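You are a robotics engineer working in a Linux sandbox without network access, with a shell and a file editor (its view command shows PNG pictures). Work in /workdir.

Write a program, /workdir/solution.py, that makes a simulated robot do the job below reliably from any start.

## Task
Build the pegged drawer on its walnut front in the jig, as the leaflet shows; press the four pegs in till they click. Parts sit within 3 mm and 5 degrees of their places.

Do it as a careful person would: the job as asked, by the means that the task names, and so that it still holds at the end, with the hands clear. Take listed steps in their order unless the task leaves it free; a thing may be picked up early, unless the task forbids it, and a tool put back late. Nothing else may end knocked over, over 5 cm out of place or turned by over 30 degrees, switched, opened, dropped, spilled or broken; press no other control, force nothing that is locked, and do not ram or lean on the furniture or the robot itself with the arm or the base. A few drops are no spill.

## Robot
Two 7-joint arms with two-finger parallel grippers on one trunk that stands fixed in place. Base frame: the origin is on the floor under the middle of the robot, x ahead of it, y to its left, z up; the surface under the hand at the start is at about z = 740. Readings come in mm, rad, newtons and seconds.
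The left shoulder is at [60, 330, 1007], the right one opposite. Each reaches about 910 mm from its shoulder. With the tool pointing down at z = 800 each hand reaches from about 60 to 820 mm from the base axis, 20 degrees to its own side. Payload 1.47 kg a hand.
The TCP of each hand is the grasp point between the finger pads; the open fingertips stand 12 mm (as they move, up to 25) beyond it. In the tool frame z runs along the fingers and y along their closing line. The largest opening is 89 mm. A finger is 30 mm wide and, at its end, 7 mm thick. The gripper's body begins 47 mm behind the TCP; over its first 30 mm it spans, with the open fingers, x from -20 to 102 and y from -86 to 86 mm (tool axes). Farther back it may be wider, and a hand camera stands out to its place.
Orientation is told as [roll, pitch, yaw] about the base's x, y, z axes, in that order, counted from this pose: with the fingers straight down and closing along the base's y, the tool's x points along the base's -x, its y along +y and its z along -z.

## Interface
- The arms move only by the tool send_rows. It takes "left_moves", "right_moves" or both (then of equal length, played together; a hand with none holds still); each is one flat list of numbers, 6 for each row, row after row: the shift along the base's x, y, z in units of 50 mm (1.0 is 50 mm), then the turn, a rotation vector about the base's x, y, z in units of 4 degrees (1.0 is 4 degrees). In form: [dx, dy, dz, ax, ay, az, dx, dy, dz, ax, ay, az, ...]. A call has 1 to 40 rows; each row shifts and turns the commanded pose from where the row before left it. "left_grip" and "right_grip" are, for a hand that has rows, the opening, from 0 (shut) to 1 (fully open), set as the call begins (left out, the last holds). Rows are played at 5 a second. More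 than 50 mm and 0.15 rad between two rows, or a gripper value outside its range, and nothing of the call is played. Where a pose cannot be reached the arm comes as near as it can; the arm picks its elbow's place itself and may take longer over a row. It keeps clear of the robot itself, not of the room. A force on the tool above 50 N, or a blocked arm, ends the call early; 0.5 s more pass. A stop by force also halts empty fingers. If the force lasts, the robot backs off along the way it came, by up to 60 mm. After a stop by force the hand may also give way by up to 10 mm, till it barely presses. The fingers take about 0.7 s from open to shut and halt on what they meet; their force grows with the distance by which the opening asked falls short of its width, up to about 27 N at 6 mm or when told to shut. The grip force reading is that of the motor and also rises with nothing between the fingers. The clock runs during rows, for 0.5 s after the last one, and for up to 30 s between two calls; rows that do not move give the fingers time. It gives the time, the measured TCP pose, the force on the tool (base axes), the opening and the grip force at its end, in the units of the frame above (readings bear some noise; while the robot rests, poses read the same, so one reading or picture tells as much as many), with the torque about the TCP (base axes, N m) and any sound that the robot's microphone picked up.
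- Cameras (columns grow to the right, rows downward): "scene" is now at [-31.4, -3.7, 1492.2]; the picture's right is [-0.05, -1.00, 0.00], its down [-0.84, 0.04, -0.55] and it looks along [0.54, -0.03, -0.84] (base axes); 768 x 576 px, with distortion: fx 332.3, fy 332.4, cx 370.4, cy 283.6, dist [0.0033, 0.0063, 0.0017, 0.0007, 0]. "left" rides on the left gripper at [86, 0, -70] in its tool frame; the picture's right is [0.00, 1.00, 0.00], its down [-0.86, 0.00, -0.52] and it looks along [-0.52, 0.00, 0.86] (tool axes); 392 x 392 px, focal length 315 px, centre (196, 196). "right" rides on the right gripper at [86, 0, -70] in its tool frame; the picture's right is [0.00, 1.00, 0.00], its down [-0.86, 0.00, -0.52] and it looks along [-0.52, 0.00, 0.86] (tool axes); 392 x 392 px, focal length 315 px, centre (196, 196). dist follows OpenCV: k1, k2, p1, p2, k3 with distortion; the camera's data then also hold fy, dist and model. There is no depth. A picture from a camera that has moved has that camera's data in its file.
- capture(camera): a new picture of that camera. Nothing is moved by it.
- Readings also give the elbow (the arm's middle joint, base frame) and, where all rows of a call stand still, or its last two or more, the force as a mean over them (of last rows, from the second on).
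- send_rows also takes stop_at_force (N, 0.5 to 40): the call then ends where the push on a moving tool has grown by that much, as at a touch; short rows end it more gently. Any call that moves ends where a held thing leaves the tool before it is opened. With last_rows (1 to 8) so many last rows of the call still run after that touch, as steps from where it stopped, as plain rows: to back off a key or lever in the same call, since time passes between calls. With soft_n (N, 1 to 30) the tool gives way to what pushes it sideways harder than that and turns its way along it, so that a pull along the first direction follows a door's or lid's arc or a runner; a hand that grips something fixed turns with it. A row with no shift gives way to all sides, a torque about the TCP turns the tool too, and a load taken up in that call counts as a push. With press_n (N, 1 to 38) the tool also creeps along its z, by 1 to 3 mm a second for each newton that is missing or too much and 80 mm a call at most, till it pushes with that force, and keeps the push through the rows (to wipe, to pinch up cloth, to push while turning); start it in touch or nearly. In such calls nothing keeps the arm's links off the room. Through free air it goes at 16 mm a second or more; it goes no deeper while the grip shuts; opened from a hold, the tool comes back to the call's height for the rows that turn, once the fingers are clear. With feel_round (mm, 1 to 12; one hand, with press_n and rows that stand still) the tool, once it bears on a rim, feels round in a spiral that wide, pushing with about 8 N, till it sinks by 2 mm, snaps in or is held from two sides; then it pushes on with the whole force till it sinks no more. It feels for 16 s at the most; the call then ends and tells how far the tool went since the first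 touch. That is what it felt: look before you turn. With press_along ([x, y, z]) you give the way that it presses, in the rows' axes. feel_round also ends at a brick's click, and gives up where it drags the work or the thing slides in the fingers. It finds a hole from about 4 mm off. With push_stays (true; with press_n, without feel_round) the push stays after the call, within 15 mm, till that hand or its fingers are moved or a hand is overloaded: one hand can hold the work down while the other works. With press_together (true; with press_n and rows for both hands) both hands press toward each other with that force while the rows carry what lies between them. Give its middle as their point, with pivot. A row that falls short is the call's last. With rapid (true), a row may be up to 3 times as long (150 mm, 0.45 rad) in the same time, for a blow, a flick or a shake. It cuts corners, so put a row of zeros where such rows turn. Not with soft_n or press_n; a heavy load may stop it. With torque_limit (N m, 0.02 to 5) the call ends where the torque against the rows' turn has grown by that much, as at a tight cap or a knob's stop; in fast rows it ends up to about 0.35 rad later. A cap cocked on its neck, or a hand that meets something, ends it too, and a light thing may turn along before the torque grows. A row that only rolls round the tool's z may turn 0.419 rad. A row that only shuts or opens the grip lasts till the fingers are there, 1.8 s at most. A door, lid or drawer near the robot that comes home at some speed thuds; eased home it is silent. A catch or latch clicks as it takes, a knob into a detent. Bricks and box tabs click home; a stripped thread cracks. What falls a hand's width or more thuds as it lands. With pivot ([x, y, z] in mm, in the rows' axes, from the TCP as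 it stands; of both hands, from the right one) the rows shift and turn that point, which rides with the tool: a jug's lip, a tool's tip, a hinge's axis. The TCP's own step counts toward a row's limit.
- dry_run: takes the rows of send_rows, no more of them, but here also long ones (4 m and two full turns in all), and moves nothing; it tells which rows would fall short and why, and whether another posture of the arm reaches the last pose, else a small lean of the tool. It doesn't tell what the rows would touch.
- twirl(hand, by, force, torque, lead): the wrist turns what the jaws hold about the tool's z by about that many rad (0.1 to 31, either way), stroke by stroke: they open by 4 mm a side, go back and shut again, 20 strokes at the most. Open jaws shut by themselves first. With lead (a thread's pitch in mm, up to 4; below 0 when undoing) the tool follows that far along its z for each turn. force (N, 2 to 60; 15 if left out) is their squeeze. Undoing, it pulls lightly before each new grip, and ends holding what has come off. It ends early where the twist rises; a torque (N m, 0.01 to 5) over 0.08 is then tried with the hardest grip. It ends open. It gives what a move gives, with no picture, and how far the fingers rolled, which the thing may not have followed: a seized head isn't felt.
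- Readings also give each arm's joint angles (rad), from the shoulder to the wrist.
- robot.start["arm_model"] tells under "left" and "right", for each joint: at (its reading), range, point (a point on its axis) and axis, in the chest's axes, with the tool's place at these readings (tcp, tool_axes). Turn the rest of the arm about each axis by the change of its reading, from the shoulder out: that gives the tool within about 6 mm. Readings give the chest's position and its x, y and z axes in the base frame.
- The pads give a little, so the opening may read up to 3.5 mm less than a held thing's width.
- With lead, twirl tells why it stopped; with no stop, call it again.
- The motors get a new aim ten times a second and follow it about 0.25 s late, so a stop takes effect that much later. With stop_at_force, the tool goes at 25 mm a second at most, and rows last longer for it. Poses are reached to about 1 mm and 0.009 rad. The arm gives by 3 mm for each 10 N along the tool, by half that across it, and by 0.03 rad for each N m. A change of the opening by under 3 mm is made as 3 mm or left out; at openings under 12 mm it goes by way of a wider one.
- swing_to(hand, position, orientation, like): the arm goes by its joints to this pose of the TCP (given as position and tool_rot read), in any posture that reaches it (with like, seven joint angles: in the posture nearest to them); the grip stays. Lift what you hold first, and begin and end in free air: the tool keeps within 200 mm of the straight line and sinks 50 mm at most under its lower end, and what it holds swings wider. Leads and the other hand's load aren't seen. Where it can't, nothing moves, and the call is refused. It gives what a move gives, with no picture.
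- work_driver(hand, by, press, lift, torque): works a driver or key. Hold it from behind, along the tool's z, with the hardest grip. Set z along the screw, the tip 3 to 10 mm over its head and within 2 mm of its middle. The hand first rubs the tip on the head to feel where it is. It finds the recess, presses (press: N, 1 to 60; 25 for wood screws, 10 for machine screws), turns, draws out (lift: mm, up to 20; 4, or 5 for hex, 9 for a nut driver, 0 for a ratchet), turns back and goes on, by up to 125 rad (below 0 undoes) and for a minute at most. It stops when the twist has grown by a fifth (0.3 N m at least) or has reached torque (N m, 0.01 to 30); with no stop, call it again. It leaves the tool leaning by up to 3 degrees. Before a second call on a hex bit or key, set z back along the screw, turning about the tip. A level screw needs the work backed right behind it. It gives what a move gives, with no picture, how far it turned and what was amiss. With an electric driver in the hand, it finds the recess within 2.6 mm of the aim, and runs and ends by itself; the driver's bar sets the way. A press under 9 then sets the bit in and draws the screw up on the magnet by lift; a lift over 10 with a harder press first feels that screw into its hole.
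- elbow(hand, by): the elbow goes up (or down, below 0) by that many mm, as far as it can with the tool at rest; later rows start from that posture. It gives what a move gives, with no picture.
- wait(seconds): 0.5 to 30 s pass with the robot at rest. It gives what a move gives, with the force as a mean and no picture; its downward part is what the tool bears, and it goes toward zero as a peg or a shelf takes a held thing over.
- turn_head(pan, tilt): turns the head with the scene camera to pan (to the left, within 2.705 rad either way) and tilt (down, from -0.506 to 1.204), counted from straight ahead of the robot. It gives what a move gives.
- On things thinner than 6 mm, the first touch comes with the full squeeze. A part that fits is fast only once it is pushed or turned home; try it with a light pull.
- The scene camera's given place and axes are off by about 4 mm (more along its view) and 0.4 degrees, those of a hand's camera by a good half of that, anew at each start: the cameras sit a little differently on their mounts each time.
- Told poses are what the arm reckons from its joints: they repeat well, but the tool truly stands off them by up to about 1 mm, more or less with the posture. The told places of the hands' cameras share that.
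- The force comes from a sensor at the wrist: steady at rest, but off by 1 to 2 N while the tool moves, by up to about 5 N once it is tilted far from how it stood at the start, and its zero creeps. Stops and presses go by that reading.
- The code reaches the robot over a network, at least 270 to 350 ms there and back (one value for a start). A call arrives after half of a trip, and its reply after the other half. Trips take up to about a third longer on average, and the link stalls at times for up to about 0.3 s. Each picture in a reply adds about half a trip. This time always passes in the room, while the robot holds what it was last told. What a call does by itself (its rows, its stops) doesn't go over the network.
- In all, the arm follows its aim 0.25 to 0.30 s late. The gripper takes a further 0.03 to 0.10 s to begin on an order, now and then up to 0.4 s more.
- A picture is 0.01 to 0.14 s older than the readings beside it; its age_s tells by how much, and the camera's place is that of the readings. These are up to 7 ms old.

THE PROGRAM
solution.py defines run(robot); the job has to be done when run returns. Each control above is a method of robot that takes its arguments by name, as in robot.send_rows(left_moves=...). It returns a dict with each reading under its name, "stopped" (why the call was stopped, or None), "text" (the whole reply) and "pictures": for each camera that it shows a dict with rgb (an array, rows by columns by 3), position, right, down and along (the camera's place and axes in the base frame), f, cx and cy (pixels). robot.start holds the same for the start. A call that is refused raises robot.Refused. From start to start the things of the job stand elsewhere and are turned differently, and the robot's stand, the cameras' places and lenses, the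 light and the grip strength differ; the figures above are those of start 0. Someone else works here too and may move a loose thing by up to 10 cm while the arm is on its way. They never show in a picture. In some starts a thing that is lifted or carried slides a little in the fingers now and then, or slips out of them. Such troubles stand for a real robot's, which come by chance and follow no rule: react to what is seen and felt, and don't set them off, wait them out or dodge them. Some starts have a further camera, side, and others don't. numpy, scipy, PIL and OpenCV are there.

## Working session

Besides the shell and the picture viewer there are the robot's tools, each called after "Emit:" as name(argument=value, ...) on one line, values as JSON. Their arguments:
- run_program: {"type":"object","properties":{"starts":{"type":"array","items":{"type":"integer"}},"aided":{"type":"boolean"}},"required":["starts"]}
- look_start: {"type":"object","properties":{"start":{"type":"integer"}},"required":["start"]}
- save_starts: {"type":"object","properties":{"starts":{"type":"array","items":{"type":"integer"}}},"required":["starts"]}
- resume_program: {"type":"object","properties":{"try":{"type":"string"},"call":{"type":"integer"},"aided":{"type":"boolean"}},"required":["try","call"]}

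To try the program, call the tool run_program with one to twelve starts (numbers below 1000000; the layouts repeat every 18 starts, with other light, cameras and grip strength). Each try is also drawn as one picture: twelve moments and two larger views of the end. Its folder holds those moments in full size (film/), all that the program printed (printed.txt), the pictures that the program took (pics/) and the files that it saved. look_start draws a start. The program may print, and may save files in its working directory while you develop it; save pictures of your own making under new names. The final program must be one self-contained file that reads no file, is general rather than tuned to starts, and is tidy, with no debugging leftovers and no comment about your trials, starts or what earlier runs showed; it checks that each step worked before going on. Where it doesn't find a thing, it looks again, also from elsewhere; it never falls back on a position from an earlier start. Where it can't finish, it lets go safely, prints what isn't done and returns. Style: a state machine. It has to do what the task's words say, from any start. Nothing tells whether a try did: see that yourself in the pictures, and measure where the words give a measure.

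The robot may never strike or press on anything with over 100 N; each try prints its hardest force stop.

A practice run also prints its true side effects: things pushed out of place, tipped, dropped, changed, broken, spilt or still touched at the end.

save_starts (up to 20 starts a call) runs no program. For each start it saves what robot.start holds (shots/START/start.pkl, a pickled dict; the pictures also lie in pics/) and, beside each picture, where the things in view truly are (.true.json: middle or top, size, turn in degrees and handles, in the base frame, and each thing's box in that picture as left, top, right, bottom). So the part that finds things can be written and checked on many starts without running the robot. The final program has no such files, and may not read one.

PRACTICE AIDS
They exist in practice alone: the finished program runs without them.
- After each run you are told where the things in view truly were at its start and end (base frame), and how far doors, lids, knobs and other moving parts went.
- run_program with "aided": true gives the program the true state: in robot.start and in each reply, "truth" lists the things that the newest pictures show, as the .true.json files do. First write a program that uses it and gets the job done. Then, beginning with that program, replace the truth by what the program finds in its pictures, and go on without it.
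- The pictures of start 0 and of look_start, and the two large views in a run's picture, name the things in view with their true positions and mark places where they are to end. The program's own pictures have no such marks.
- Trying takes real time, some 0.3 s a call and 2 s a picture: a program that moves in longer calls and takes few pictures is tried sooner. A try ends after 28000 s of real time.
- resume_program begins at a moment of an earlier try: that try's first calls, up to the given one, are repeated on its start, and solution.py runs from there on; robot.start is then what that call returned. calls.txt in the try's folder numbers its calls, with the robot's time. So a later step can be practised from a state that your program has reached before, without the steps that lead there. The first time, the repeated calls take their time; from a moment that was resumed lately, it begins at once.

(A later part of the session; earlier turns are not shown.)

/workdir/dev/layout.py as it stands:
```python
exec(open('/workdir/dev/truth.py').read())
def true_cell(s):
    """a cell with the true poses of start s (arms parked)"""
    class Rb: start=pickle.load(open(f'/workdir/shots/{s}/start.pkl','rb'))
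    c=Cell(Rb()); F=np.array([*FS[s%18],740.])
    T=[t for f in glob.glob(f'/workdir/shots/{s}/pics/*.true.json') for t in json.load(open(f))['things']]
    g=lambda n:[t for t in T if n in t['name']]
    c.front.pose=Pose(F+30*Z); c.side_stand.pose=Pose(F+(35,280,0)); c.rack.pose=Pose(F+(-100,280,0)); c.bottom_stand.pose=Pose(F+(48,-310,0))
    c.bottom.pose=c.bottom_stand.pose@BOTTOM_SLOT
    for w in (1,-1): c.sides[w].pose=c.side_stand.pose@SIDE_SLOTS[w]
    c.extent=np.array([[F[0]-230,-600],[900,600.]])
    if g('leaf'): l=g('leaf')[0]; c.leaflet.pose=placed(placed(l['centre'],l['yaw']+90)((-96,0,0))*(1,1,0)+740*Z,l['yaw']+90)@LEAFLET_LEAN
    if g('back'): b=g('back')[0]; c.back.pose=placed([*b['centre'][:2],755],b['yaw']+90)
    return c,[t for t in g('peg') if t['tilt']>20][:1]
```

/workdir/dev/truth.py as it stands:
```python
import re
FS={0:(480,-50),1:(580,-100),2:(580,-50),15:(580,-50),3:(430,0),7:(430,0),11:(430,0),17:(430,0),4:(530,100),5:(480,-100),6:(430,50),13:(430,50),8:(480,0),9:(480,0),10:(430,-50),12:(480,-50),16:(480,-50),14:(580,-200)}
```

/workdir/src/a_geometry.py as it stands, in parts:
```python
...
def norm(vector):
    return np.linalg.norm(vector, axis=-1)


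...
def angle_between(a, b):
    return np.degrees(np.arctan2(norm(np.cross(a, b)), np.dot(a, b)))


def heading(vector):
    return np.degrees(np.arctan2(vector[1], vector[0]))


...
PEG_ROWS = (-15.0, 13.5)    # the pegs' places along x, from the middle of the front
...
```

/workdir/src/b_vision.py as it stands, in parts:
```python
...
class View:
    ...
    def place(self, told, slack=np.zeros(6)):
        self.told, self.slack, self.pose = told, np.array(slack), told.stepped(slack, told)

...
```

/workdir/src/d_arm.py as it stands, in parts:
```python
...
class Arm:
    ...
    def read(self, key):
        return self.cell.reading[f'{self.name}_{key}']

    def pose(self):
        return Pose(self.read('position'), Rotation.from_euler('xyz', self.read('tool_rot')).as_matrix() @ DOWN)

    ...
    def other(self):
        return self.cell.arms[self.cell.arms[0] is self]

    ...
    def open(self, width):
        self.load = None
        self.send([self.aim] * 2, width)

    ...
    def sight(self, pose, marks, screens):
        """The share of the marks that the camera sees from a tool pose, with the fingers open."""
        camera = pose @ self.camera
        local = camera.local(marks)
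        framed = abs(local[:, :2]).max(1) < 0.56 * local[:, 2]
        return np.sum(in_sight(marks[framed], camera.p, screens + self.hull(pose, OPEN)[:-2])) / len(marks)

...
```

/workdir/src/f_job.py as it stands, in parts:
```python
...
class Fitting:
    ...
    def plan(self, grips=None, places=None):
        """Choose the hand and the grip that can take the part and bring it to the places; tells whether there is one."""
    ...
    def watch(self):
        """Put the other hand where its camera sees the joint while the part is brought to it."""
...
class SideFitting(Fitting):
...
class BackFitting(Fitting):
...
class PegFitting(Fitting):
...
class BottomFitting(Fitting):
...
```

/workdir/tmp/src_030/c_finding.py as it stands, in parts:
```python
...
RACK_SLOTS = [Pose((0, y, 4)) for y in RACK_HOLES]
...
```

View /workdir/tmp/m.png

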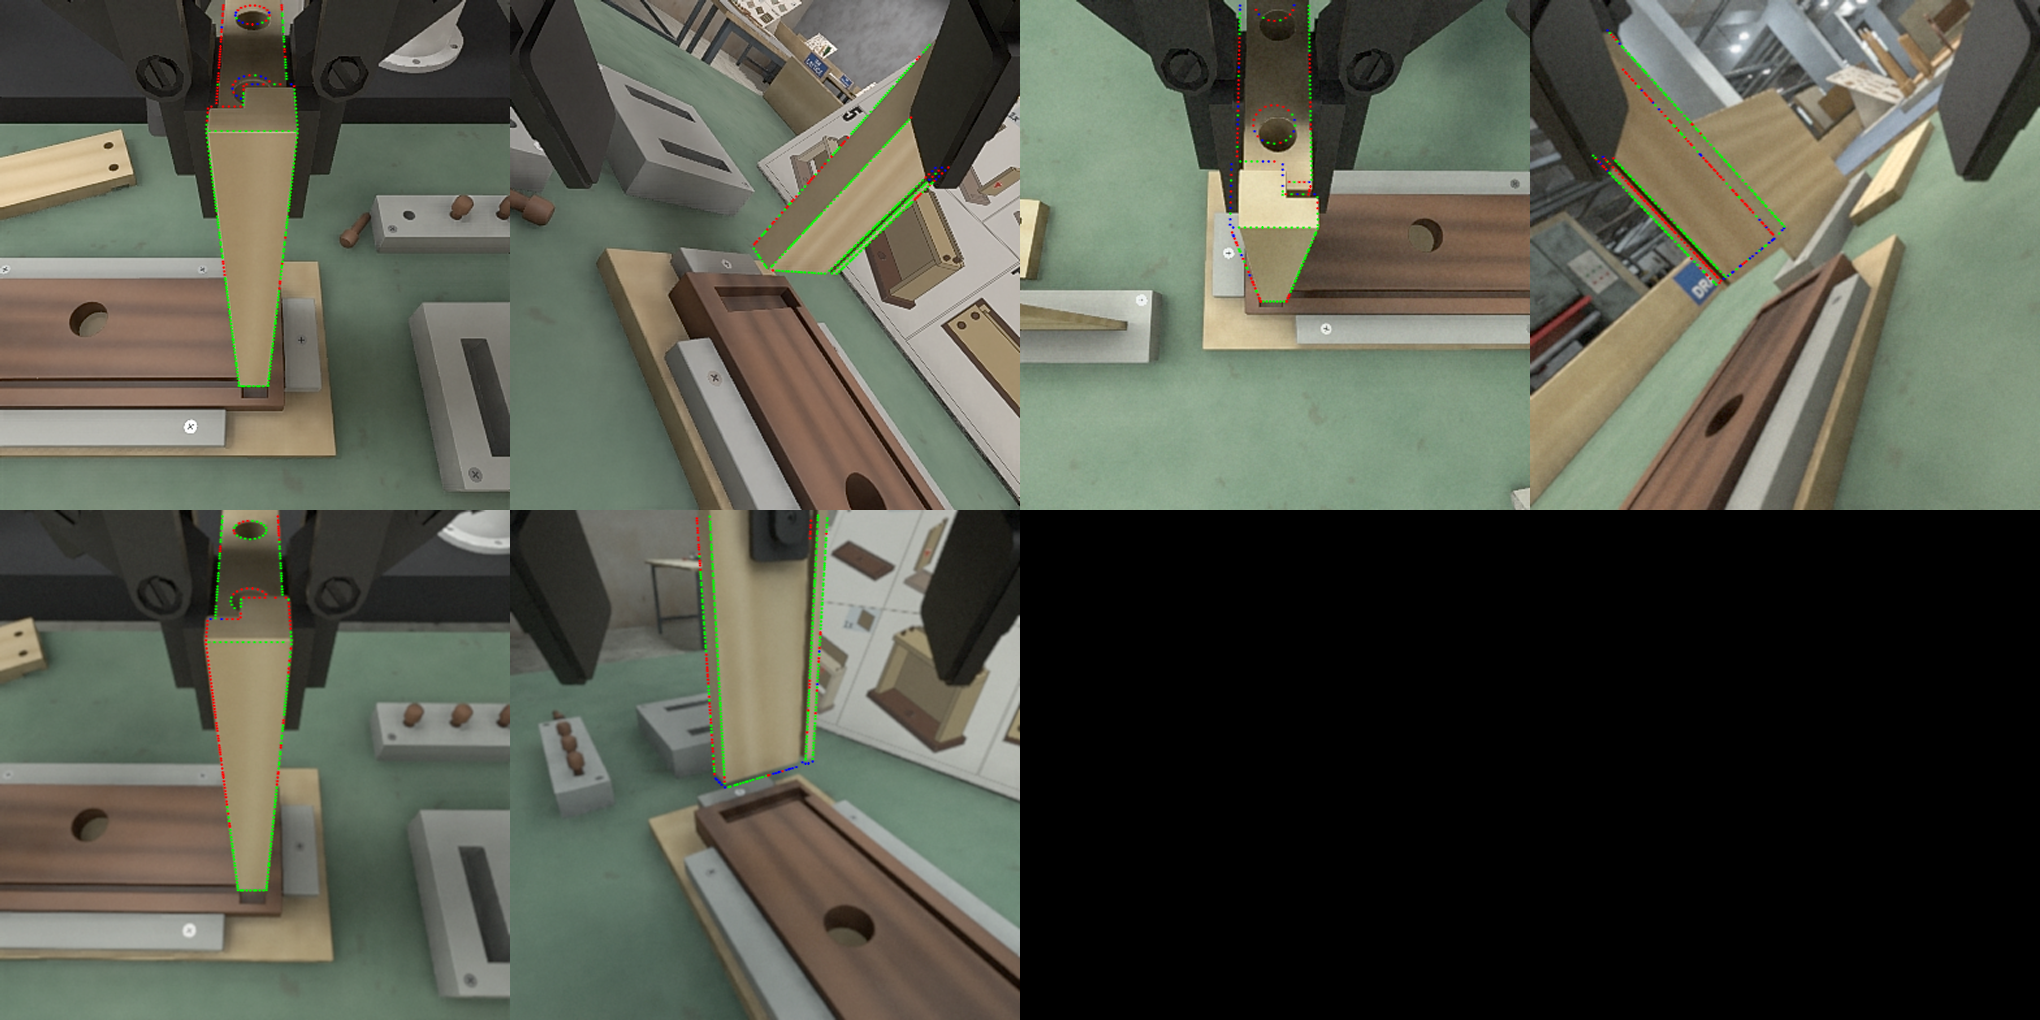

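```bash
cd /workdir && grep -n -B3 -A1 "no watcher" runs/032_start1/log.txt runs/032_start14/log.txt | grep -E "plan|watcher|pic|stuck" | cut -c1-150; cat > tmp/t_watch.py <<'E'
exec(open('/workdir/dev/lib.py').read()); exec(open('/workdir/dev/layout.py').read())
import time
def fittings(c): return [SideFitting(c,-1),SideFitting(c,1),BackFitting(c)]+[PegFitting(c,p,w,r) for p,(r,w) in zip(c.pegs,itertools.product(PEG_ROWS,(-1,1)))]+[BottomFitting(c)]
for s in map(int,sys.argv[1:]):
    t0=time.time(); c,ly=true_cell(s); out=[]
    for a in c.arms: a.travel=lambda *x: None; a.park=lambda: None
    for k,f in enumerate(fittings(c)):
        if isinstance(f,PegFitting): f.part.pose=c.rack.pose@RACK_SLOTS[k-3]
        f.plan(); o=f.arm.other(); bodies=f.arm.bodies; f.arm.bodies=lambda pose=None,width=None,b=bodies: b(pose,width) if pose else []
        f.watch(); f.arm.bodies=bodies
        if f.watcher:
            v=f.post(o.camera.p)-np.mean(f.sight()[0],axis=0); out.append('%s az%.0f el%.0f d%.0f'%(o.name[0],heading(v),90-angle_between(v,Z),norm(v)))
        else: out.append('NONE')
        f.part.pose=f.place()
    print(s,' | '.join(out),'%.0fs'%(time.time()-t0),flush=True)
E
python3 tmp/t_watch.py 1 14 & python3 tmp/t_watch.py 2 4; wait
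```

```text
runs/032_start1/log.txt-199-plan peg right 5.27 [  0.     0.    50.96 180.    -0.     0.  ]
runs/032_start1/log.txt:200:no watcher the left hand cannot get a view
runs/032_start1/log.txt-318-plan peg right 5.58 [  0.     0.    50.96 180.    -0.     0.  ]
runs/032_start1/log.txt:319:no watcher the left hand cannot get a view
runs/032_start14/log.txt-195-plan peg right 4.74 [  0.     0.    50.96 180.    -0.     0.  ]
runs/032_start14/log.txt:196:no watcher the left hand cannot get a view
runs/032_start14/log.txt-321-plan peg right 4.96 [  0.     0.    50.96 180.    -0.     0.  ]
runs/032_start14/log.txt:322:no watcher the left hand cannot get a view
runs/032_start14/log.txt-336-stuck left [ 494.5  -308.85  989.68  -99.84   83.77  -57.64]
runs/032_start14/log.txt:337:no watcher the left hand has no clear way
2 r az-130 el35 d286 | r az-120 el35 d286 | l az171 el21 d261 | r az-94 el20 d205 | r az-94 el20 d205 | r az-65 el19 d205 | r az150 el31 d205 | l az135 el37 d201 18s
1 l az130 el12 d286 | r az-120 el35 d286 | l az178 el32 d261 | NONE | r az-112 el26 d256 | l az120 el35 d256 | r az-129 el21 d205 | l az130 el35 d201 32s
4 r az-120 el35 d286 | r az-155 el35 d229 | l az170 el36 d314 | r az150 el31 d205 | r az-103 el22 d205 | r az-129 el21 d205 | r az150 el31 d205 | l az134 el37 d201 17s
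14 l az137 el22 d191 | r az-120 el35 d286 | l az163 el22 d261 | NONE | NONE | NONE | l az61 el27 d256 | l az125 el40 d201 30s
```

```bash
cd /workdir; wc -l src/*.py; cat src/a_geometry.py src/b_vision.py
```

```text
  286 src/a_geometry.py
  262 src/b_vision.py
  148 src/c_finding.py
  471 src/d_arm.py
  284 src/e_cell.py
  479 src/f_job.py
  111 src/g_run.py
 2041 total
"""Build the pegged drawer on its front in the jig.

The parts are found in the head camera's picture and then measured by fitting their edges in the
pictures of the hand cameras. While one hand seats a part, the other one watches the joint.
Lengths are in mm and forces in N; angles are in degrees unless a name says rad.
"""
import enum
import functools
import itertools

import cv2
import numpy as np
from scipy.optimize import least_squares
from scipy.spatial import cKDTree
from scipy.spatial.transform import Rotation

X, Y, Z = np.eye(3)
TABLE = 740.0


class Trouble(Exception):
    """A step did not work as planned."""


# ---------------------------------------------------------------- geometry

def norm(vector):
    return np.linalg.norm(vector, axis=-1)


def unit(vector):
    return vector / np.maximum(norm(vector), 1e-9)[..., None]


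def turn(vector):
    """The rotation matrix of a rotation vector in degrees."""
    return Rotation.from_rotvec(np.radians(vector)).as_matrix()


def turn_of(matrix):
    return np.degrees(Rotation.from_matrix(matrix).as_rotvec())


def turn_between(a, b):
    """The shortest rotation vector that takes direction a to direction b."""
    axis = np.cross(a, b)
    return unit(axis) * np.degrees(np.arctan2(norm(axis), np.dot(a, b)))


def angle_between(a, b):
    return np.degrees(np.arctan2(norm(np.cross(a, b)), np.dot(a, b)))


def heading(vector):
    return np.degrees(np.arctan2(vector[1], vector[0]))


def level(angle):
    """The level direction with that heading."""
    return turn(angle * Z) @ X


def wrap(angle):
    return (angle + 180) % 360 - 180


def span(half, step):
    count = int(round(half / step))
    return np.arange(-count, count + 1) * step


class Pose:
    """A rigid placement with origin p and axes R. Calling it places points; adding shifts it."""

    def __init__(self, p=(0, 0, 0), R=None):
        self.p = np.array(p, float)
        self.R = np.eye(3) if R is None else np.array(R, float)

    def __call__(self, points):
        return np.asarray(points, float) @ self.R.T + self.p

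    def __matmul__(self, other):
        return Pose(self(other.p), self.R @ other.R)

    def __add__(self, shift):
        return Pose(self.p + shift, self.R)

    def __sub__(self, shift):
        return Pose(self.p - shift, self.R)

    def local(self, points):
        return (np.asarray(points, float) - self.p) @ self.R

    def inverse(self):
        return Pose(-self.p @ self.R, self.R.T)

    def turned(self, vector, about=None):
        about = self.p if about is None else about
        R = turn(vector)
        return Pose(about + R @ (self.p - about), R @ self.R)

    def stepped(self, step, frame):
        """This pose after a shift and turn (six numbers) along and about the axes of frame."""
        return self.turned(frame.R @ step[3:], frame.p) + frame.R @ step[:3]

    def way_to(self, other):
        return other.p - self.p, turn_of(other.R @ self.R.T)

    def near(self, other, shift, angle):
        way = self.way_to(other)
        return norm(way[0]) <= shift and norm(way[1]) <= angle

    def blend(self, other, share):
        shift, rotation = self.way_to(other)
        return self.turned(share * rotation) + share * shift


def placed(point, yaw=0.0):
    return Pose(point, turn(yaw * Z))


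def lattice(low, high, step):
    """Points on the faces of a box, at most step apart."""
    marks = [np.linspace(a, b, int(np.ceil((b - a) / step)) + 1) for a, b in zip(low, high)]
    points = np.stack(np.meshgrid(*marks), -1).reshape(-1, 3)
    return points[((points == low) | (points == high)).any(1)]


def circle(centre, radius):
    """Points and tangents of a level circle."""
    angles = np.linspace(0, 2 * np.pi, int(5 * radius), endpoint=False)
    out = np.stack([np.cos(angles), np.sin(angles), 0 * angles], 1)
    return centre + radius * out, np.cross(Z, out)


class Block:
    """A box (x0, x1, y0, y1, z0, z1) with disjoint boxes cut from it and holes (x, y, z, radius).

    Edges where the function vague is true are not looked for in pictures.
    """

    def __init__(self, box, cuts=(), holes=(), vague=None, colour=None):
        self.vague, self.colour = vague, colour
        self.boxes = np.array([box, *cuts], float).reshape(-1, 3, 2)
        self.low, self.high = self.boxes[0].T
        self.holes = np.array(holes, float).reshape(-1, 4)
        self.sampled = None

    def solid(self, points):
        within = ((points[..., None, :] > self.boxes[..., 0]) & (points[..., None, :] < self.boxes[..., 1])).all(-1)
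        return within[..., 0] & ~within[..., 1:].any(-1)

    def edges(self, eye):
        """Points and tangents along the sharp edges."""
        if self.sampled is None:
            marks = [np.unique(self.boxes[:, k]) for k in range(3)]
            pieces = [circle(hole[:3], hole[3]) for hole in self.holes]
            for k in range(3):
                along, first, second = np.roll(np.eye(3), -k, 0)
                steps = np.arange(self.low[k] + 0.53, self.high[k], 1.0)[:, None] * along
                for a, b in itertools.product(marks[(k + 1) % 3], marks[(k + 2) % 3]):
                    points = steps + a * first + b * second
                    filled = sum(self.solid(points + 0.01 * (i * first + j * second)).astype(int)
                                 for i in (-1, 1) for j in (-1, 1))
                    points = points[filled % 2 == 1]
                    pieces.append((points, 0 * points + along))
            points, tangents = (np.vstack(piece) for piece in zip(*pieces))
            sharp = ~self.vague(*points.T) if self.vague else slice(None)
            self.sampled = points[sharp], tangents[sharp]
        return self.sampled

    def skin(self, step):
        return lattice(self.low, self.high, step)

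    def passage(self, points, eye):
        """How far the sight line from each point to the eye runs through the material."""
        rays = eye - points
        rays = np.where(abs(rays) < 1e-9, 1e-9, rays)
        cross = (self.boxes[None] - points[:, None, :, None]) / rays[:, None, :, None]
        inside = (cross.max(3).min(2).clip(0, 1) - cross.min(3).max(2).clip(0, 1)).clip(0)
        return (inside[:, 0] - inside[:, 1:].sum(1)) * norm(rays)

    def distance(self, points):
        out = np.maximum(self.low - points, points - self.high)
        return norm(out.clip(0)) + out.max(-1).clip(None, 0)


class Turned:
    """A solid of revolution about z, given by the (z, radius) corners of its profile."""

    def __init__(self, profile, rims, colour):
        self.colour = colour
        self.heights, self.radii = np.array(profile, float).T
        self.low = np.array([-self.radii.max(), -self.radii.max(), self.heights[0]])
        self.high = np.array([self.radii.max(), self.radii.max(), self.heights[-1]])
        self.rims = [circle(self.heights[i] * Z, self.radii[i]) for i in rims]

    def radius(self, height):
        return np.interp(height, self.heights, self.radii, left=0, right=0)

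    def solid(self, points):
        return norm(points[..., :2]) < self.radius(points[..., 2])

    def edges(self, eye):
        """Points and tangents along the rims and along the outline as the eye sees it."""
        heights = np.arange(self.low[2] + 0.5, self.high[2], 1.0)
        heights = heights[abs(self.radius(heights + 0.4) - self.radius(heights - 0.4)) < 0.1]
        across = self.radius(heights)[:, None] * unit(np.cross(Z, eye))
        pieces = self.rims + [(heights[:, None] * Z + way * across, 0 * across + Z) for way in (-1, 1)]
        return tuple(np.vstack(piece) for piece in zip(*pieces))

    def skin(self, step):
        heights = np.linspace(self.low[2], self.high[2], int((self.high[2] - self.low[2]) / step) + 2)
        return np.vstack([heights[:, None] * Z + self.radius(heights)[:, None] * level(way) for way in range(0, 360, 45)])

    def passage(self, points, eye):
        rays = unit(eye - points)
        reach = norm(self.high - self.low) / 2
        nearest = (((self.low + self.high) / 2 - points) * rays).sum(1)
        steps = nearest[:, None] + span(reach, 0.5)
        trail = points[:, None] + steps[..., None] * rays[:, None]
        return 0.5 * ((norm(trail[..., :2]) < self.radius(trail[..., 2]) - 0.1) & (steps > 0)).sum(1)

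    def distance(self, points):
        height = points[..., 2].clip(self.low[2], self.high[2])
        return np.hypot((norm(points[..., :2]) - self.radius(height)).clip(0), points[..., 2] - height)


class Body:
    """A shape at a pose."""

    def __init__(self, name, shape, pose=None):
        self.name, self.shape, self.pose = name, shape, pose
        self.rest = None    # the pose at which a part was last seen to sit in the drawer

    def middle(self):
        return self.pose((self.shape.low + self.shape.high) / 2)

    def corners(self):
        return self.pose(list(itertools.product(*zip(self.shape.low, self.shape.high))))

    def skin(self):
        return self.pose(self.shape.skin(self.size() / 14))

    def size(self):
        return norm(self.shape.high - self.shape.low)

    def upright(self):
        return self.pose.R[2, 2] > 0.95

    def distance(self, points):
        return self.shape.distance(self.pose.local(points))


# ---------------------------------------------------------------- the drawer's parts
# Each part's axes are those of the finished drawer: x toward the grooves, y along the front, z up.

PITCH = 107.5               # from the drawer's middle to the middle of a side
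HOUSING_DEPTH = 9.0
SHOULDER = 161.0            # the height of a side under the back
PEG_LENGTH, PEG_SHANK = 38.0, 28.0
PEG_ROWS = (-15.0, 13.5)    # the pegs' places along x, from the middle of the front

FRONT = Block((-42, 42, -125, 125, -18, 0),
              [(-28.4, 38.4, way * PITCH - 7.9, way * PITCH + 7.9, -HOUSING_DEPTH, 0) for way in (-1, 1)]
              + [(26.1, 31.9, 7.9 - PITCH, PITCH - 7.9, -6, 0)], [(-12, 0, 0, 12)], lambda x, y, z: z < -9.5)
SIDES = {way: Block((-33, 33, -7.5, 7.5, 0, 171),
                    [(-33, 21, -7.5, 7.5, SHOULDER, 171), (21, 27, *sorted((-7.5 * way, -1.5 * way)), 0, 171)],
                    [(row - 5, 0, SHOULDER, 4.3) for row in PEG_ROWS], colour='maple') for way in (1, -1)}
BACK = Block((-29, 29, -122, 122, -15, 0),
             [(-25.6, 29, way * PITCH - 8.1, way * PITCH + 8.1, -15, -10) for way in (-1, 1)],
             [(row + 3, way * PITCH, z, 4.3) for row in PEG_ROWS for way in (-1, 1) for z in (0, -10)], colour='maple')
BOTTOM = Block((-2.5, 2.5, -105.5, 105.5, -89, 89), vague=lambda x, y, z: (abs(y) > 100) & (z < -83), colour='maple')
PEG = Turned([(0, 3), (1.5, 4), (PEG_SHANK, 4), (PEG_SHANK + 0.01, 6.5), (37, 6.5), (PEG_LENGTH, 5.5)],
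             rims=(0, 3, 5), colour='walnut')

# The fixtures have their origins on the table. The leaflet's origin is the middle of its foot.
JIG = Block((-66, 66, -155, 155, 0, 12))
JIG_BARS = [Block((-62, 62, -90, 90, 12, 24)), Block((-30, 30, -145, 145, 12, 24))]
SIDE_STAND = Block((-59, 47, -61.5, 61.5, 0, 30))
BOTTOM_STAND = Block((-24, 24, -120, 120, 0, 30))
RACK_HOLES = (-54, -18, 18, 54)
RACK = Block((-20, 20, -75.5, 75.5, 0, 24), holes=[(0, y, 24, 4.3) for y in RACK_HOLES])
LEAFLET = Block((0, 4, -210, 210, 0, 306))
RAIL = Block((-4, 30, -700, 700, 0, 110))
LEAFLET_PROP = Block((110, 193, -210, 210, 0, 190))


# ---------------------------------------------------------------- pictures

class View:
    """A picture with its camera, which truly stands a small step (slack) off its told pose."""

    def __init__(self, picture, mount=None, screens=()):
        axes = Rotation.from_matrix(np.array([picture['right'], picture['down'], picture['along']]).T).as_matrix()
        self.place(Pose(picture['position'], axes) @ (mount or Pose()))
        self.focal = np.array([picture['f'], picture.get('fy', picture['f'])])
        self.centre = np.array([picture['cx'], picture['cy']]) - 0.5
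        self.screens = list(screens)
        image = np.ascontiguousarray(picture['rgb'])
        if picture.get('dist') is not None:
            lens = np.array([[self.focal[0], 0, self.centre[0]], [0, self.focal[1], self.centre[1]], [0, 0, 1]])
            image = cv2.undistort(image, lens, np.array(picture['dist'], float))
        self.image = image.astype(np.float32)
        self.size = np.array(image.shape[1::-1])
        self.slopes, self.colours = {}, None

    def place(self, told, slack=np.zeros(6)):
        self.told, self.slack, self.pose = told, np.array(slack), told.stepped(slack, told)

    def project(self, points):
        local = self.pose.local(points)
        return self.centre + self.focal * local[..., :2] / np.maximum(local[..., 2:], 1)

    def ray(self, pixels):
        flat = (np.asarray(pixels, float) - self.centre) / self.focal
        return unit(np.concatenate([flat, np.ones_like(flat[..., :1])], -1)) @ self.pose.R.T

    def land(self, pixels, height):
        """Where the pixels' rays meet that height."""
        rays = self.ray(pixels)
        return self.pose.p + rays * (height - self.pose.p[2]) / rays[..., 2:]

    def frames(self, points, margin=3):
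        pixels = self.project(points)
        return ((pixels > margin) & (pixels < self.size - 1 - margin)).all(-1) & (self.pose.local(points)[..., 2] > 20)

    def shows(self, points, bodies):
        """Which points lie in the picture with none of the bodies or grippers before them."""
        shown = self.frames(points)
        shown[shown] = in_sight(points[shown], self.pose.p, [*bodies, *self.screens])
        return shown

    def contrast(self, pixels, normals, blur):
        """How sharply the colour changes at the pixels along the normals."""
        if blur not in self.slopes:
            smooth = cv2.GaussianBlur(self.image, (0, 0), blur)
            self.slopes[blur] = [cv2.Scharr(smooth, -1, *way, scale=np.hypot(blur, 0.7) / 32) for way in ((1, 0), (0, 1))]
        across, down = (sample(slope, pixels, cv2.INTER_CUBIC) for slope in self.slopes[blur])
        return norm(across * normals[..., :1] + down * normals[..., 1:])

    def grain(self, pixels):
        """The least contrast that counts as an edge at these pixels."""
        return 0.2 * np.sqrt(sample(self.image, pixels).mean(-1) + 10)


def in_sight(points, eye, bodies):
    """Which points have none of the bodies between them and the eye."""
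    free = np.ones(len(points), bool)
    if len(points):
        centre = points.mean(0)
        line, spread = np.linspace(centre, eye, 12), norm(points - centre).max() + norm(eye - centre) / 22
        for body in bodies:
            if body.distance(line).min() < spread:
                free[free] = body.shape.passage(body.pose.local(points[free]), body.pose.local(eye)) < 0.6
    return free


def sample(image, pixels, method=cv2.INTER_LINEAR, outside=0.0):
    flat = np.asarray(pixels, np.float32).reshape(-1, 2)
    padded = np.resize(flat, (len(flat) // 1024 + 1, 1024, 2))
    values = cv2.remap(image, padded, None, method, borderValue=outside)
    return values.reshape(-1, *image.shape[2:])[:len(flat)].reshape(*pixels.shape[:-1], *image.shape[2:])


def picture_normals(view, points, tangents):
    along = view.project(points + 0.5 * tangents) - view.project(points - 0.5 * tangents)
    return unit(along)[..., ::-1] * (-1, 1), norm(along)


def outline(view, body, others=(), spacing=2.5):
    """Points and tangents of the body's edges that the view shows, clear of one another."""
    points, tangents = body.shape.edges(body.pose.local(view.pose.p))
    points, tangents = body.pose(points), tangents @ body.pose.R.T
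    shown = view.shows(points, [body] + [other for other in others if other is not body])
    points, tangents = points[shown], tangents[shown]
    if len(points) < 2:
        return points, tangents
    pixels = view.project(points)
    normals, _ = picture_normals(view, points, tangents)
    keep = np.ones(len(points), bool)
    i, j = cKDTree(pixels).query_pairs(2.2, output_type='ndarray').T
    crowded = abs(((pixels[i] - pixels[j]) * normals[i]).sum(1)) > 0.7
    keep[i[crowded]] = keep[j[crowded]] = False
    _, first = np.unique(np.floor(pixels[keep] / spacing), axis=0, return_index=True)
    return points[keep][first], tangents[keep][first]


def edge_offsets(view, points, tangents, reach):
    """For each point, the normal in the picture and how far along it the best edge lies (nan: none)."""
    normals, _ = picture_normals(view, points, tangents)
    steps = span(reach + 0.5, 0.5)
    trail = view.project(points)[:, None] + steps[:, None] * normals[:, None]
    sideways = normals[:, None, ::-1] * (1, -1)
    profile = sum(view.contrast(trail + k * sideways, normals[:, None], 0.7) for k in (-1, 0, 1)) / 3
    profile /= view.grain(trail).mean(1, keepdims=True)
    before, here, after = profile[:, :-2], profile[:, 1:-1], profile[:, 2:]
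    merit = np.sqrt(here) * np.exp(-(steps[1:-1] / reach) ** 2) * ((here >= before) & (here > after) & (here > 1))
    best = np.arange(len(points)), merit.argmax(1)
    bend = np.minimum(before[best] - 2 * here[best] + after[best], -1e-9)
    offsets = steps[1:-1][best[1]] + 0.25 * (before[best] - after[best]) / bend
    return normals, np.where(merit[best] > 0, offsets, np.nan), here[best]


def agreement(views, body, others=()):
    """The share of the body's visible edges that the pictures confirm, and the number of points tried."""
    offsets = np.concatenate([edge_offsets(view, *outline(view, body, others), 1.5)[1] for view in views])
    return (np.mean(abs(offsets) < 0.8) if len(offsets) else 0.0), len(offsets)


def support(views, body, others=()):
    """Evidence for the body's pose: sharp edges where they should be count for it, and missing ones against it."""
    total = 0.0
    for view in views:
        _, offsets, contrast = edge_offsets(view, *outline(view, body, others), 1.5)
        total += np.sum((abs(offsets) < 0.8) * contrast / (contrast + 4) - 0.3)
    return total


def search(views, bodies, others, frame, ranges, doubt=np.zeros(6)):
    """Move the bodies together to the best of a grid of poses, by their edges and colours.

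    ranges gives (half width, step) for some of the six axes of frame; doubt is what a unit of each costs, as a share of the score.
    """
    steps = np.zeros((1, 6))
    for axis, (half, step) in ranges.items():
        steps = (steps[:, None] + span(half, step)[:, None] * np.eye(6)[axis]).reshape(-1, 6)
    turns = turn(steps[:, 3:] @ frame.R.T)
    score, scenery = np.zeros(len(steps)), [*bodies, *(other for other in others if other not in bodies)]
    for view, body in itertools.product(views, bodies):
        points, tangents = outline(view, body, scenery)
        if not len(points):
            continue
        weight, thinned = len(points), slice(None, None, len(points) // 250 + 1)
        normals, _ = picture_normals(view, points[thinned], tangents[thinned])
        inner = patches(view, body, scenery) if body.shape.colour else points[:0]
        points = np.vstack([points[thinned], inner[::len(inner) // 150 + 1]])
        tint = likeness(view, body.shape.colour) if len(inner) else None
        for chunk in np.array_split(np.arange(len(steps)), len(steps) // 1000 + 1):
            moved = (points - frame.p) @ turns[chunk].transpose(0, 2, 1) + frame(steps[chunk, :3])[:, None]
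            on_edges, on_faces = np.split(view.project(moved), [len(normals)], axis=1)
            contrast = view.contrast(on_edges, normals, 1.2) / view.grain(on_edges)
            score[chunk] += weight * (contrast / (contrast + 4)).mean(1)
            if len(inner):
                score[chunk] += weight * COLOUR_WEIGHT * sample(tint, on_faces).mean(1)
    best = steps[(score - score.max() * (abs(steps) @ doubt)).argmax()]
    for body in bodies:
        body.pose = body.pose.stepped(best, frame)


COLOUR_WEIGHT, EDGE_WEIGHT = 0.4, 0.6
POSTURE_PLAY = np.array([0.7, 0.7, 0.7, 0.12, 0.12, 0.12])
MOUNT_PLAY = np.array([3, 3, 3, 0.4, 0.4, 0.4])


def adjust(views, freedom, others=(), reaches=(4, 3, 2, 1.5, 1.5), mount_play=MOUNT_PLAY * 1e-3, focus=None):
    """Fit bodies and cameras to the edges in the pictures; returns the shift common to the cameras.

    freedom maps each body to a frame and to how far it may be off along and about that frame's axes.
    Edges near the point focus count most.
    """
    bodies = list(freedom)
    scenery = bodies + [other for other in others if other not in freedom]
    play = np.concatenate([freedom[body][1] for body in bodies] + [POSTURE_PLAY] * len(views) + [mount_play])
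    state = np.zeros(len(play))
    parts = state.reshape(-1, 6)
    parts[len(bodies):-1] = [view.slack for view in views]
    starts = [body.pose for body in bodies] + [view.told for view in views]

    def leverage(pull, points, frame):
        return np.hstack([pull @ frame.R, np.radians(np.cross(points - frame.p, pull)) @ frame.R])

    for reach in reaches:
        rows, offsets, weights = [np.zeros((0, len(play)))], [[]], [[]]
        for (v, view), (b, body) in itertools.product(enumerate(views, len(bodies)), enumerate(bodies)):
            points, tangents = outline(view, body, scenery)
            normals, offset, contrast = edge_offsets(view, points, tangents, reach)
            found = ~np.isnan(offset)
            points, normals = points[found], normals[found]
            pull = np.stack([((view.project(points + 0.5 * axis) - view.project(points - 0.5 * axis)) * normals).sum(1)
                             for axis in (X, Y, Z)], 1)
            row = np.zeros((len(points), len(parts), 6))
            frame = freedom[body][0]
            row[:, b] = leverage(pull, points, frame + frame.R @ parts[b, :3])
            row[:, v] = row[:, -1] = -leverage(pull, points, view.pose)
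            rows.append(row.reshape(len(points), len(play)))
            offsets.append(offset[found])
            nearness = 1.0 if focus is None else 0.25 + 3 / (1 + (norm(points - focus) / 40) ** 2)
            weights.append(nearness * contrast[found] / (contrast[found] + 3))
        rows, offsets, weights = np.vstack(rows), np.concatenate(offsets), np.concatenate(weights)
        change = np.zeros(len(play))
        for tolerance in reach * np.array([0.6, 0.4, 0.3, 0.25]):
            weighted = rows.T * (EDGE_WEIGHT * weights / (1 + ((offsets - rows @ change) / tolerance) ** 2))
            change = np.linalg.solve(weighted @ rows + np.diag(play ** -2), weighted @ offsets - state / play ** 2)
        state += change
        for k, body in enumerate(bodies):
            body.pose = starts[k].stepped(parts[k], freedom[body][0])
        for k, view in enumerate(views, len(bodies)):
            view.place(starts[k].stepped(parts[-1], starts[k]), parts[k])
    return Pose(parts[-1, :3], turn(parts[-1, 3:]))


def calibrate(views, front, others=()):
    """Fit the front, and how the camera sits on its mount, to views of the front from several sides."""
    corners = front.corners()
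    marks, frame = front.pose.local(corners), front.pose
    told, seen = [view.told for view in views], []
    for view in views:
        front.pose = frame
        search([view], [front], others, frame, {0: (25, 1.5), 1: (25, 1.5), 5: (3, 1.5)})
        search([view], [front], others, front.pose, {0: (4, 0.8), 1: (4, 0.8), 2: (6, 1.5), 5: (1.5, 0.5)})
        adjust([view], {front: (front.pose, np.array([3, 3, 3, 0.3, 0.3, 1]))}, others, (3, 2, 1.5))
        seen.append(view.project(front.pose(marks)))
    play = np.concatenate([(20, 20, 1, 0.05, 0.05, 3), MOUNT_PLAY])

    def misses(state):
        front.pose = frame.stepped(state[:6], frame)
        for view, pose in zip(views, told):
            view.place(pose.stepped(state[6:], pose))
        return np.concatenate([state / play] + [(view.project(front.pose(marks)) - pixels).ravel()
                                                for view, pixels in zip(views, seen)])

    state = least_squares(misses, np.zeros(12), loss='soft_l1').x
    misses(state)
    rest = adjust(views, {front: (front.pose, play[:6])}, others, (3, 2, 1.5, 1.5), MOUNT_PLAY)
    return Pose(state[6:9], turn(state[9:])) @ rest


# ---------------------------------------------------------------- the gripper's outline

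FINGER = 30.0   # a finger's width


def fingertip(width):
    """How far the fingertips stand beyond the TCP at that opening."""
    return np.interp(width, (0, 27, 45, 58, 71, 80, 89), (25, 24.3, 22.8, 21, 18, 15.3, 12))


def gripper_boxes(width, tapered=True):
    """Boxes in the tool frame that cover the gripper, the camera's housing last."""
    tip, half = fingertip(width), width / 2
    finger = [(4, 7, tip - 5, tip), (10, 7, tip - 10, tip - 5)] if tapered else [(FINGER / 2, 7, tip - 10, tip)]
    finger += [(FINGER / 2, 8, tip - 18, tip - 10), (FINGER / 2, 13, tip - 38, tip - 18)]
    boxes = [(-x, x, *sorted((way * half, way * (half + y))), z0, z1) for x, y, z0, z1 in finger for way in (-1, 1)]
    for way in (-1, 1):
        boxes.append((-20, 20, *sorted((way * (half + 2), way * (half + 26))), tip - 62, tip - 38))
        boxes.append((-20, 20, *sorted((way * 15, way * max(half + 42, 62))), -85, tip - 62))
    return boxes + [(-40, 40, -60, 60, -160, -75), (40, 103, -24, 24, -110, -47)]
```

```bash
cd /workdir; cat src/c_finding.py
```

```text
# ---------------------------------------------------------------- finding things by colour

# log(red / green) and log(blue / green), each less that of the table's green mat
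COLOURS = {'mat': (0, 0), 'grey': (0.2, 0.13), 'maple': (0.32, -0.11), 'walnut': (0.55, -0.11), 'red': (1.2, 0)}
UNSEEN = 0.5


def colour_maps(view):
    """For each colour, how well each pixel matches it, from 0 to 1."""
    if view.colours is None:
        red, green, blue = np.log(cv2.GaussianBlur(view.image, (0, 0), 0.7) + 4).transpose(2, 0, 1)
        tones = np.stack([red - green, blue - green, green], -1)
        lit = tones[(green > 3.9) & (green < 5.4)]
        greenness = -np.maximum(lit[:, 0], lit[:, 1]) - lit[:, :2].mean(1)
        mat = np.median(lit[greenness > 0.75 * np.percentile(greenness, 96)], axis=0)
        tones -= mat
        misses = {name: norm(tones[..., :2] - colour) for name, colour in COLOURS.items()}
        darkness = np.clip(-tones[..., 2] / 0.6, 0, 1) * (tones[..., 1] > -0.1)
        misses['maple'] += 0.12 * darkness
        weights = {name: np.exp(-miss / 0.03) for name, miss in misses.items()}
        bright = np.clip((tones[..., 2] + 2.3) / 0.6, 0, 1)
        weights['walnut'] *= cv2.dilate(np.uint8((misses['red'] < 0.4) & (red > 4.2)), np.ones((9, 9))) == 0
        total = sum(weights.values()) + np.exp(-0.25 / 0.03)
        weights['peg'] = weights['walnut'] + 0.8 * weights['maple'] + 0.6 * weights['grey']     # a peg's colour blurs with the mat's
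        view.colours = {name: np.float32(bright * weight / total) for name, weight in weights.items()}
        for name in ('maple', 'grey'):      # both look alike where they are overexposed
            view.colours[name][red > np.log(250)] = 1
    return view.colours


def likeness(view, colour):
    """For each pixel, from 1 where it has the colour to -1 where it has another; 0 where that is not clear."""
    maps = colour_maps(view)
    return np.clip(2 * maps[colour] - sum(maps[name] for name in COLOURS), -1, 1)


def patches(view, body, others=()):
    """Points spread over the faces of the body that the view shows, a little in from its outline."""
    shape = body.shape
    surface, middle = shape.skin(body.size() / 22), (shape.low + shape.high) / 2
    inner = middle + (surface - middle) * (1 - 3.5 / (shape.high - shape.low))
    shown = view.shows(body.pose(surface), [body, *(other for other in others if other is not body)])
    return body.pose(inner[shown & shape.solid(inner)])


def colouring(views, body, others=()):
    """The shares of the body's visible faces that have its colour in the pictures, and that have another one."""
    found = np.concatenate([sample(likeness(view, body.shape.colour), view.project(patches(view, body, others))) for view in views])
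    return (np.mean(found > 0.3), np.mean(found < -0.3)) if len(found) else (0.0, 0.0)


def covered(view, bodies, grow=1):
    """The pixels that the bodies and the grippers take up."""
    mask = np.zeros(view.image.shape[:2], np.uint8)
    for body in [*bodies, *view.screens]:
        points = body.pose(lattice(body.shape.low, body.shape.high, 40))
        points = points[view.pose.local(points)[:, 2] > 15]
        if len(points) > 2:
            cv2.fillConvexPoly(mask, cv2.convexHull(np.int32(view.project(points).round())), 1)
    return cv2.dilate(mask, np.ones((2 * grow + 1,) * 2, np.uint8)) > 0


def table_extent(view):
    """The least and the greatest x and y of the mat."""
    mat = cv2.morphologyEx(np.uint8(colour_maps(view)['mat'] > 0.9), cv2.MORPH_OPEN, np.ones((5, 5)))
    _, labels, stats, _ = cv2.connectedComponentsWithStats(mat)
    rows, columns = np.nonzero(labels == 1 + stats[1:, cv2.CC_STAT_AREA].argmax())
    return np.percentile(view.land(np.stack([columns, rows], 1), TABLE)[:, :2], (0.05, 99.95), axis=0)


def grid(low, high, step):
    """Places on the table between two corners."""
    return np.stack(np.meshgrid(*(np.arange(a, b, step) for a, b in zip(low[:2], high[:2])), TABLE), -1).reshape(-1, 3)


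def spot(view, pieces, yaws, spots, known=(), rim=9.0):
    """The best pose on the table for a thing made of (shape, pose, colour) pieces, and its score from 0 to 1.

    The score tells how well the pieces have their colours, and the table round the first piece has the mat's.
    """
    hidden = covered(view, known)
    maps = {name: np.where(hidden, np.float32(UNSEEN), image) for name, image in colour_maps(view).items()}
    samples = []
    for shape, pose, colour in pieces:
        points, middle = shape.skin(norm(shape.high - shape.low) / 14), (shape.low + shape.high) / 2
        samples.append((pose(points), pose(middle + (points - middle) * (1 - 3 / (shape.high - shape.low))), colour))
    surface, core, colour = samples[0]
    low, high = surface.min(0), surface.max(0)
    ring = lattice(low - rim, high + rim, norm(high - low) / 14)
    ring = ring[(ring[:, 2] == low[2] - rim) & ((ring[:, :2] <= low[:2] - rim) | (ring[:, :2] >= high[:2] + rim)).any(1)]
    samples.append((ring * (1, 1, 0), ring * (1, 1, 0), 'mat'))
    probes = [(0, 0, high[2])] + [0.35 * (high - low)[:2].max() * level(way) + high[2] * Z for way in range(0, 360, 15)]
    spots = spots[view.frames(spots, -60)]
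    spots = spots[sample(maps[colour] * ~hidden, view.project(spots[:, None] + probes)).max(1, initial=0) > 0.5]
    best = None, 0.0
    tiles = np.round(spots[:, :2] / 150)
    for tile, yaw in itertools.product(np.unique(tiles, axis=0), yaws):
        here = spots[(tiles == tile).all(1)]
        frame = placed(here.mean(0), yaw)
        eye = frame.local(view.pose.p)
        shares = {}
        for surface, inner, colour in samples:
            seen = np.all([shape.passage(pose.local(surface), pose.local(eye)) < 1 for shape, pose, _ in pieces], axis=0)
            if seen.any():
                points = here[:, None] + inner[seen][::seen.sum() // 60 + 1] @ frame.R.T
                shares.setdefault(colour, []).append(sample(maps[colour], view.project(points), outside=UNSEEN).mean(1))
        scores = np.prod([np.mean(share, axis=0) for share in shares.values()], axis=0) ** (1 / len(shares))
        here, scores = here[scores > max(best[1], 0.4)], scores[scores > max(best[1], 0.4)]
        for body in known if len(here) else ():
            scores *= body.distance(here[:, None] + core @ frame.R.T).min(1) > -6
        if scores.max(initial=0) > best[1]:
            best = placed(here[scores.argmax()], yaw), scores.max()
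    return best


SIDE_SLOTS = {way: Pose((0, 35 * way, 6)) for way in (1, -1)}
RACK_SLOTS = [Pose((0, y, 4)) for y in RACK_HOLES]
BOTTOM_SLOT = Pose((0, 0, 95))
LEAFLET_LEAN = Pose(R=turn(30 * Y))
LOOKS = {
    'jig': [(JIG, Pose(), 'maple'), (FRONT, Pose(30 * Z), 'walnut')] + [(bar, Pose(), 'grey') for bar in JIG_BARS],
    'bottom stand': [(BOTTOM_STAND, Pose(), 'grey'), (BOTTOM, BOTTOM_SLOT, 'maple')],
    'side stand': [(SIDE_STAND, Pose(), 'grey')] + [(SIDES[way], slot, 'maple') for way, slot in SIDE_SLOTS.items()],
    'leaflet': [(LEAFLET, LEAFLET_LEAN, 'grey')],
    'rack': [(RACK, Pose(), 'grey')] + [(PEG, slot, 'peg') for slot in RACK_SLOTS],
}


def resting(shape, *turns):
    """The poses of a shape that lies on a plane after each of the turns, and after another half turn about z."""
    poses = []
    for vector, yaw in itertools.product(turns, (0, 180)):
        R = turn(yaw * Z) @ turn(vector)
        corners = Body('', shape, Pose(R=R)).corners()
        poses.append(Pose(-np.append(corners.mean(0)[:2], corners[:, 2].min()), R))
    return poses


def resting_like(part):
    """The part's pose relative to the table under its middle."""
    return part.pose - np.append(part.middle()[:2], part.skin()[:, 2].min())


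LIES = {BACK: resting(BACK, 0 * X, 180 * X), BOTTOM: resting(BOTTOM, 90 * Y),
        PEG: [placed(0 * Z, yaw) @ Pose((-19, 0, 3.8), turn(84 * Y)) for yaw in (0, 180)],
        **{shape: resting(shape, 90 * X, -90 * X) for shape in SIDES.values()}}
```

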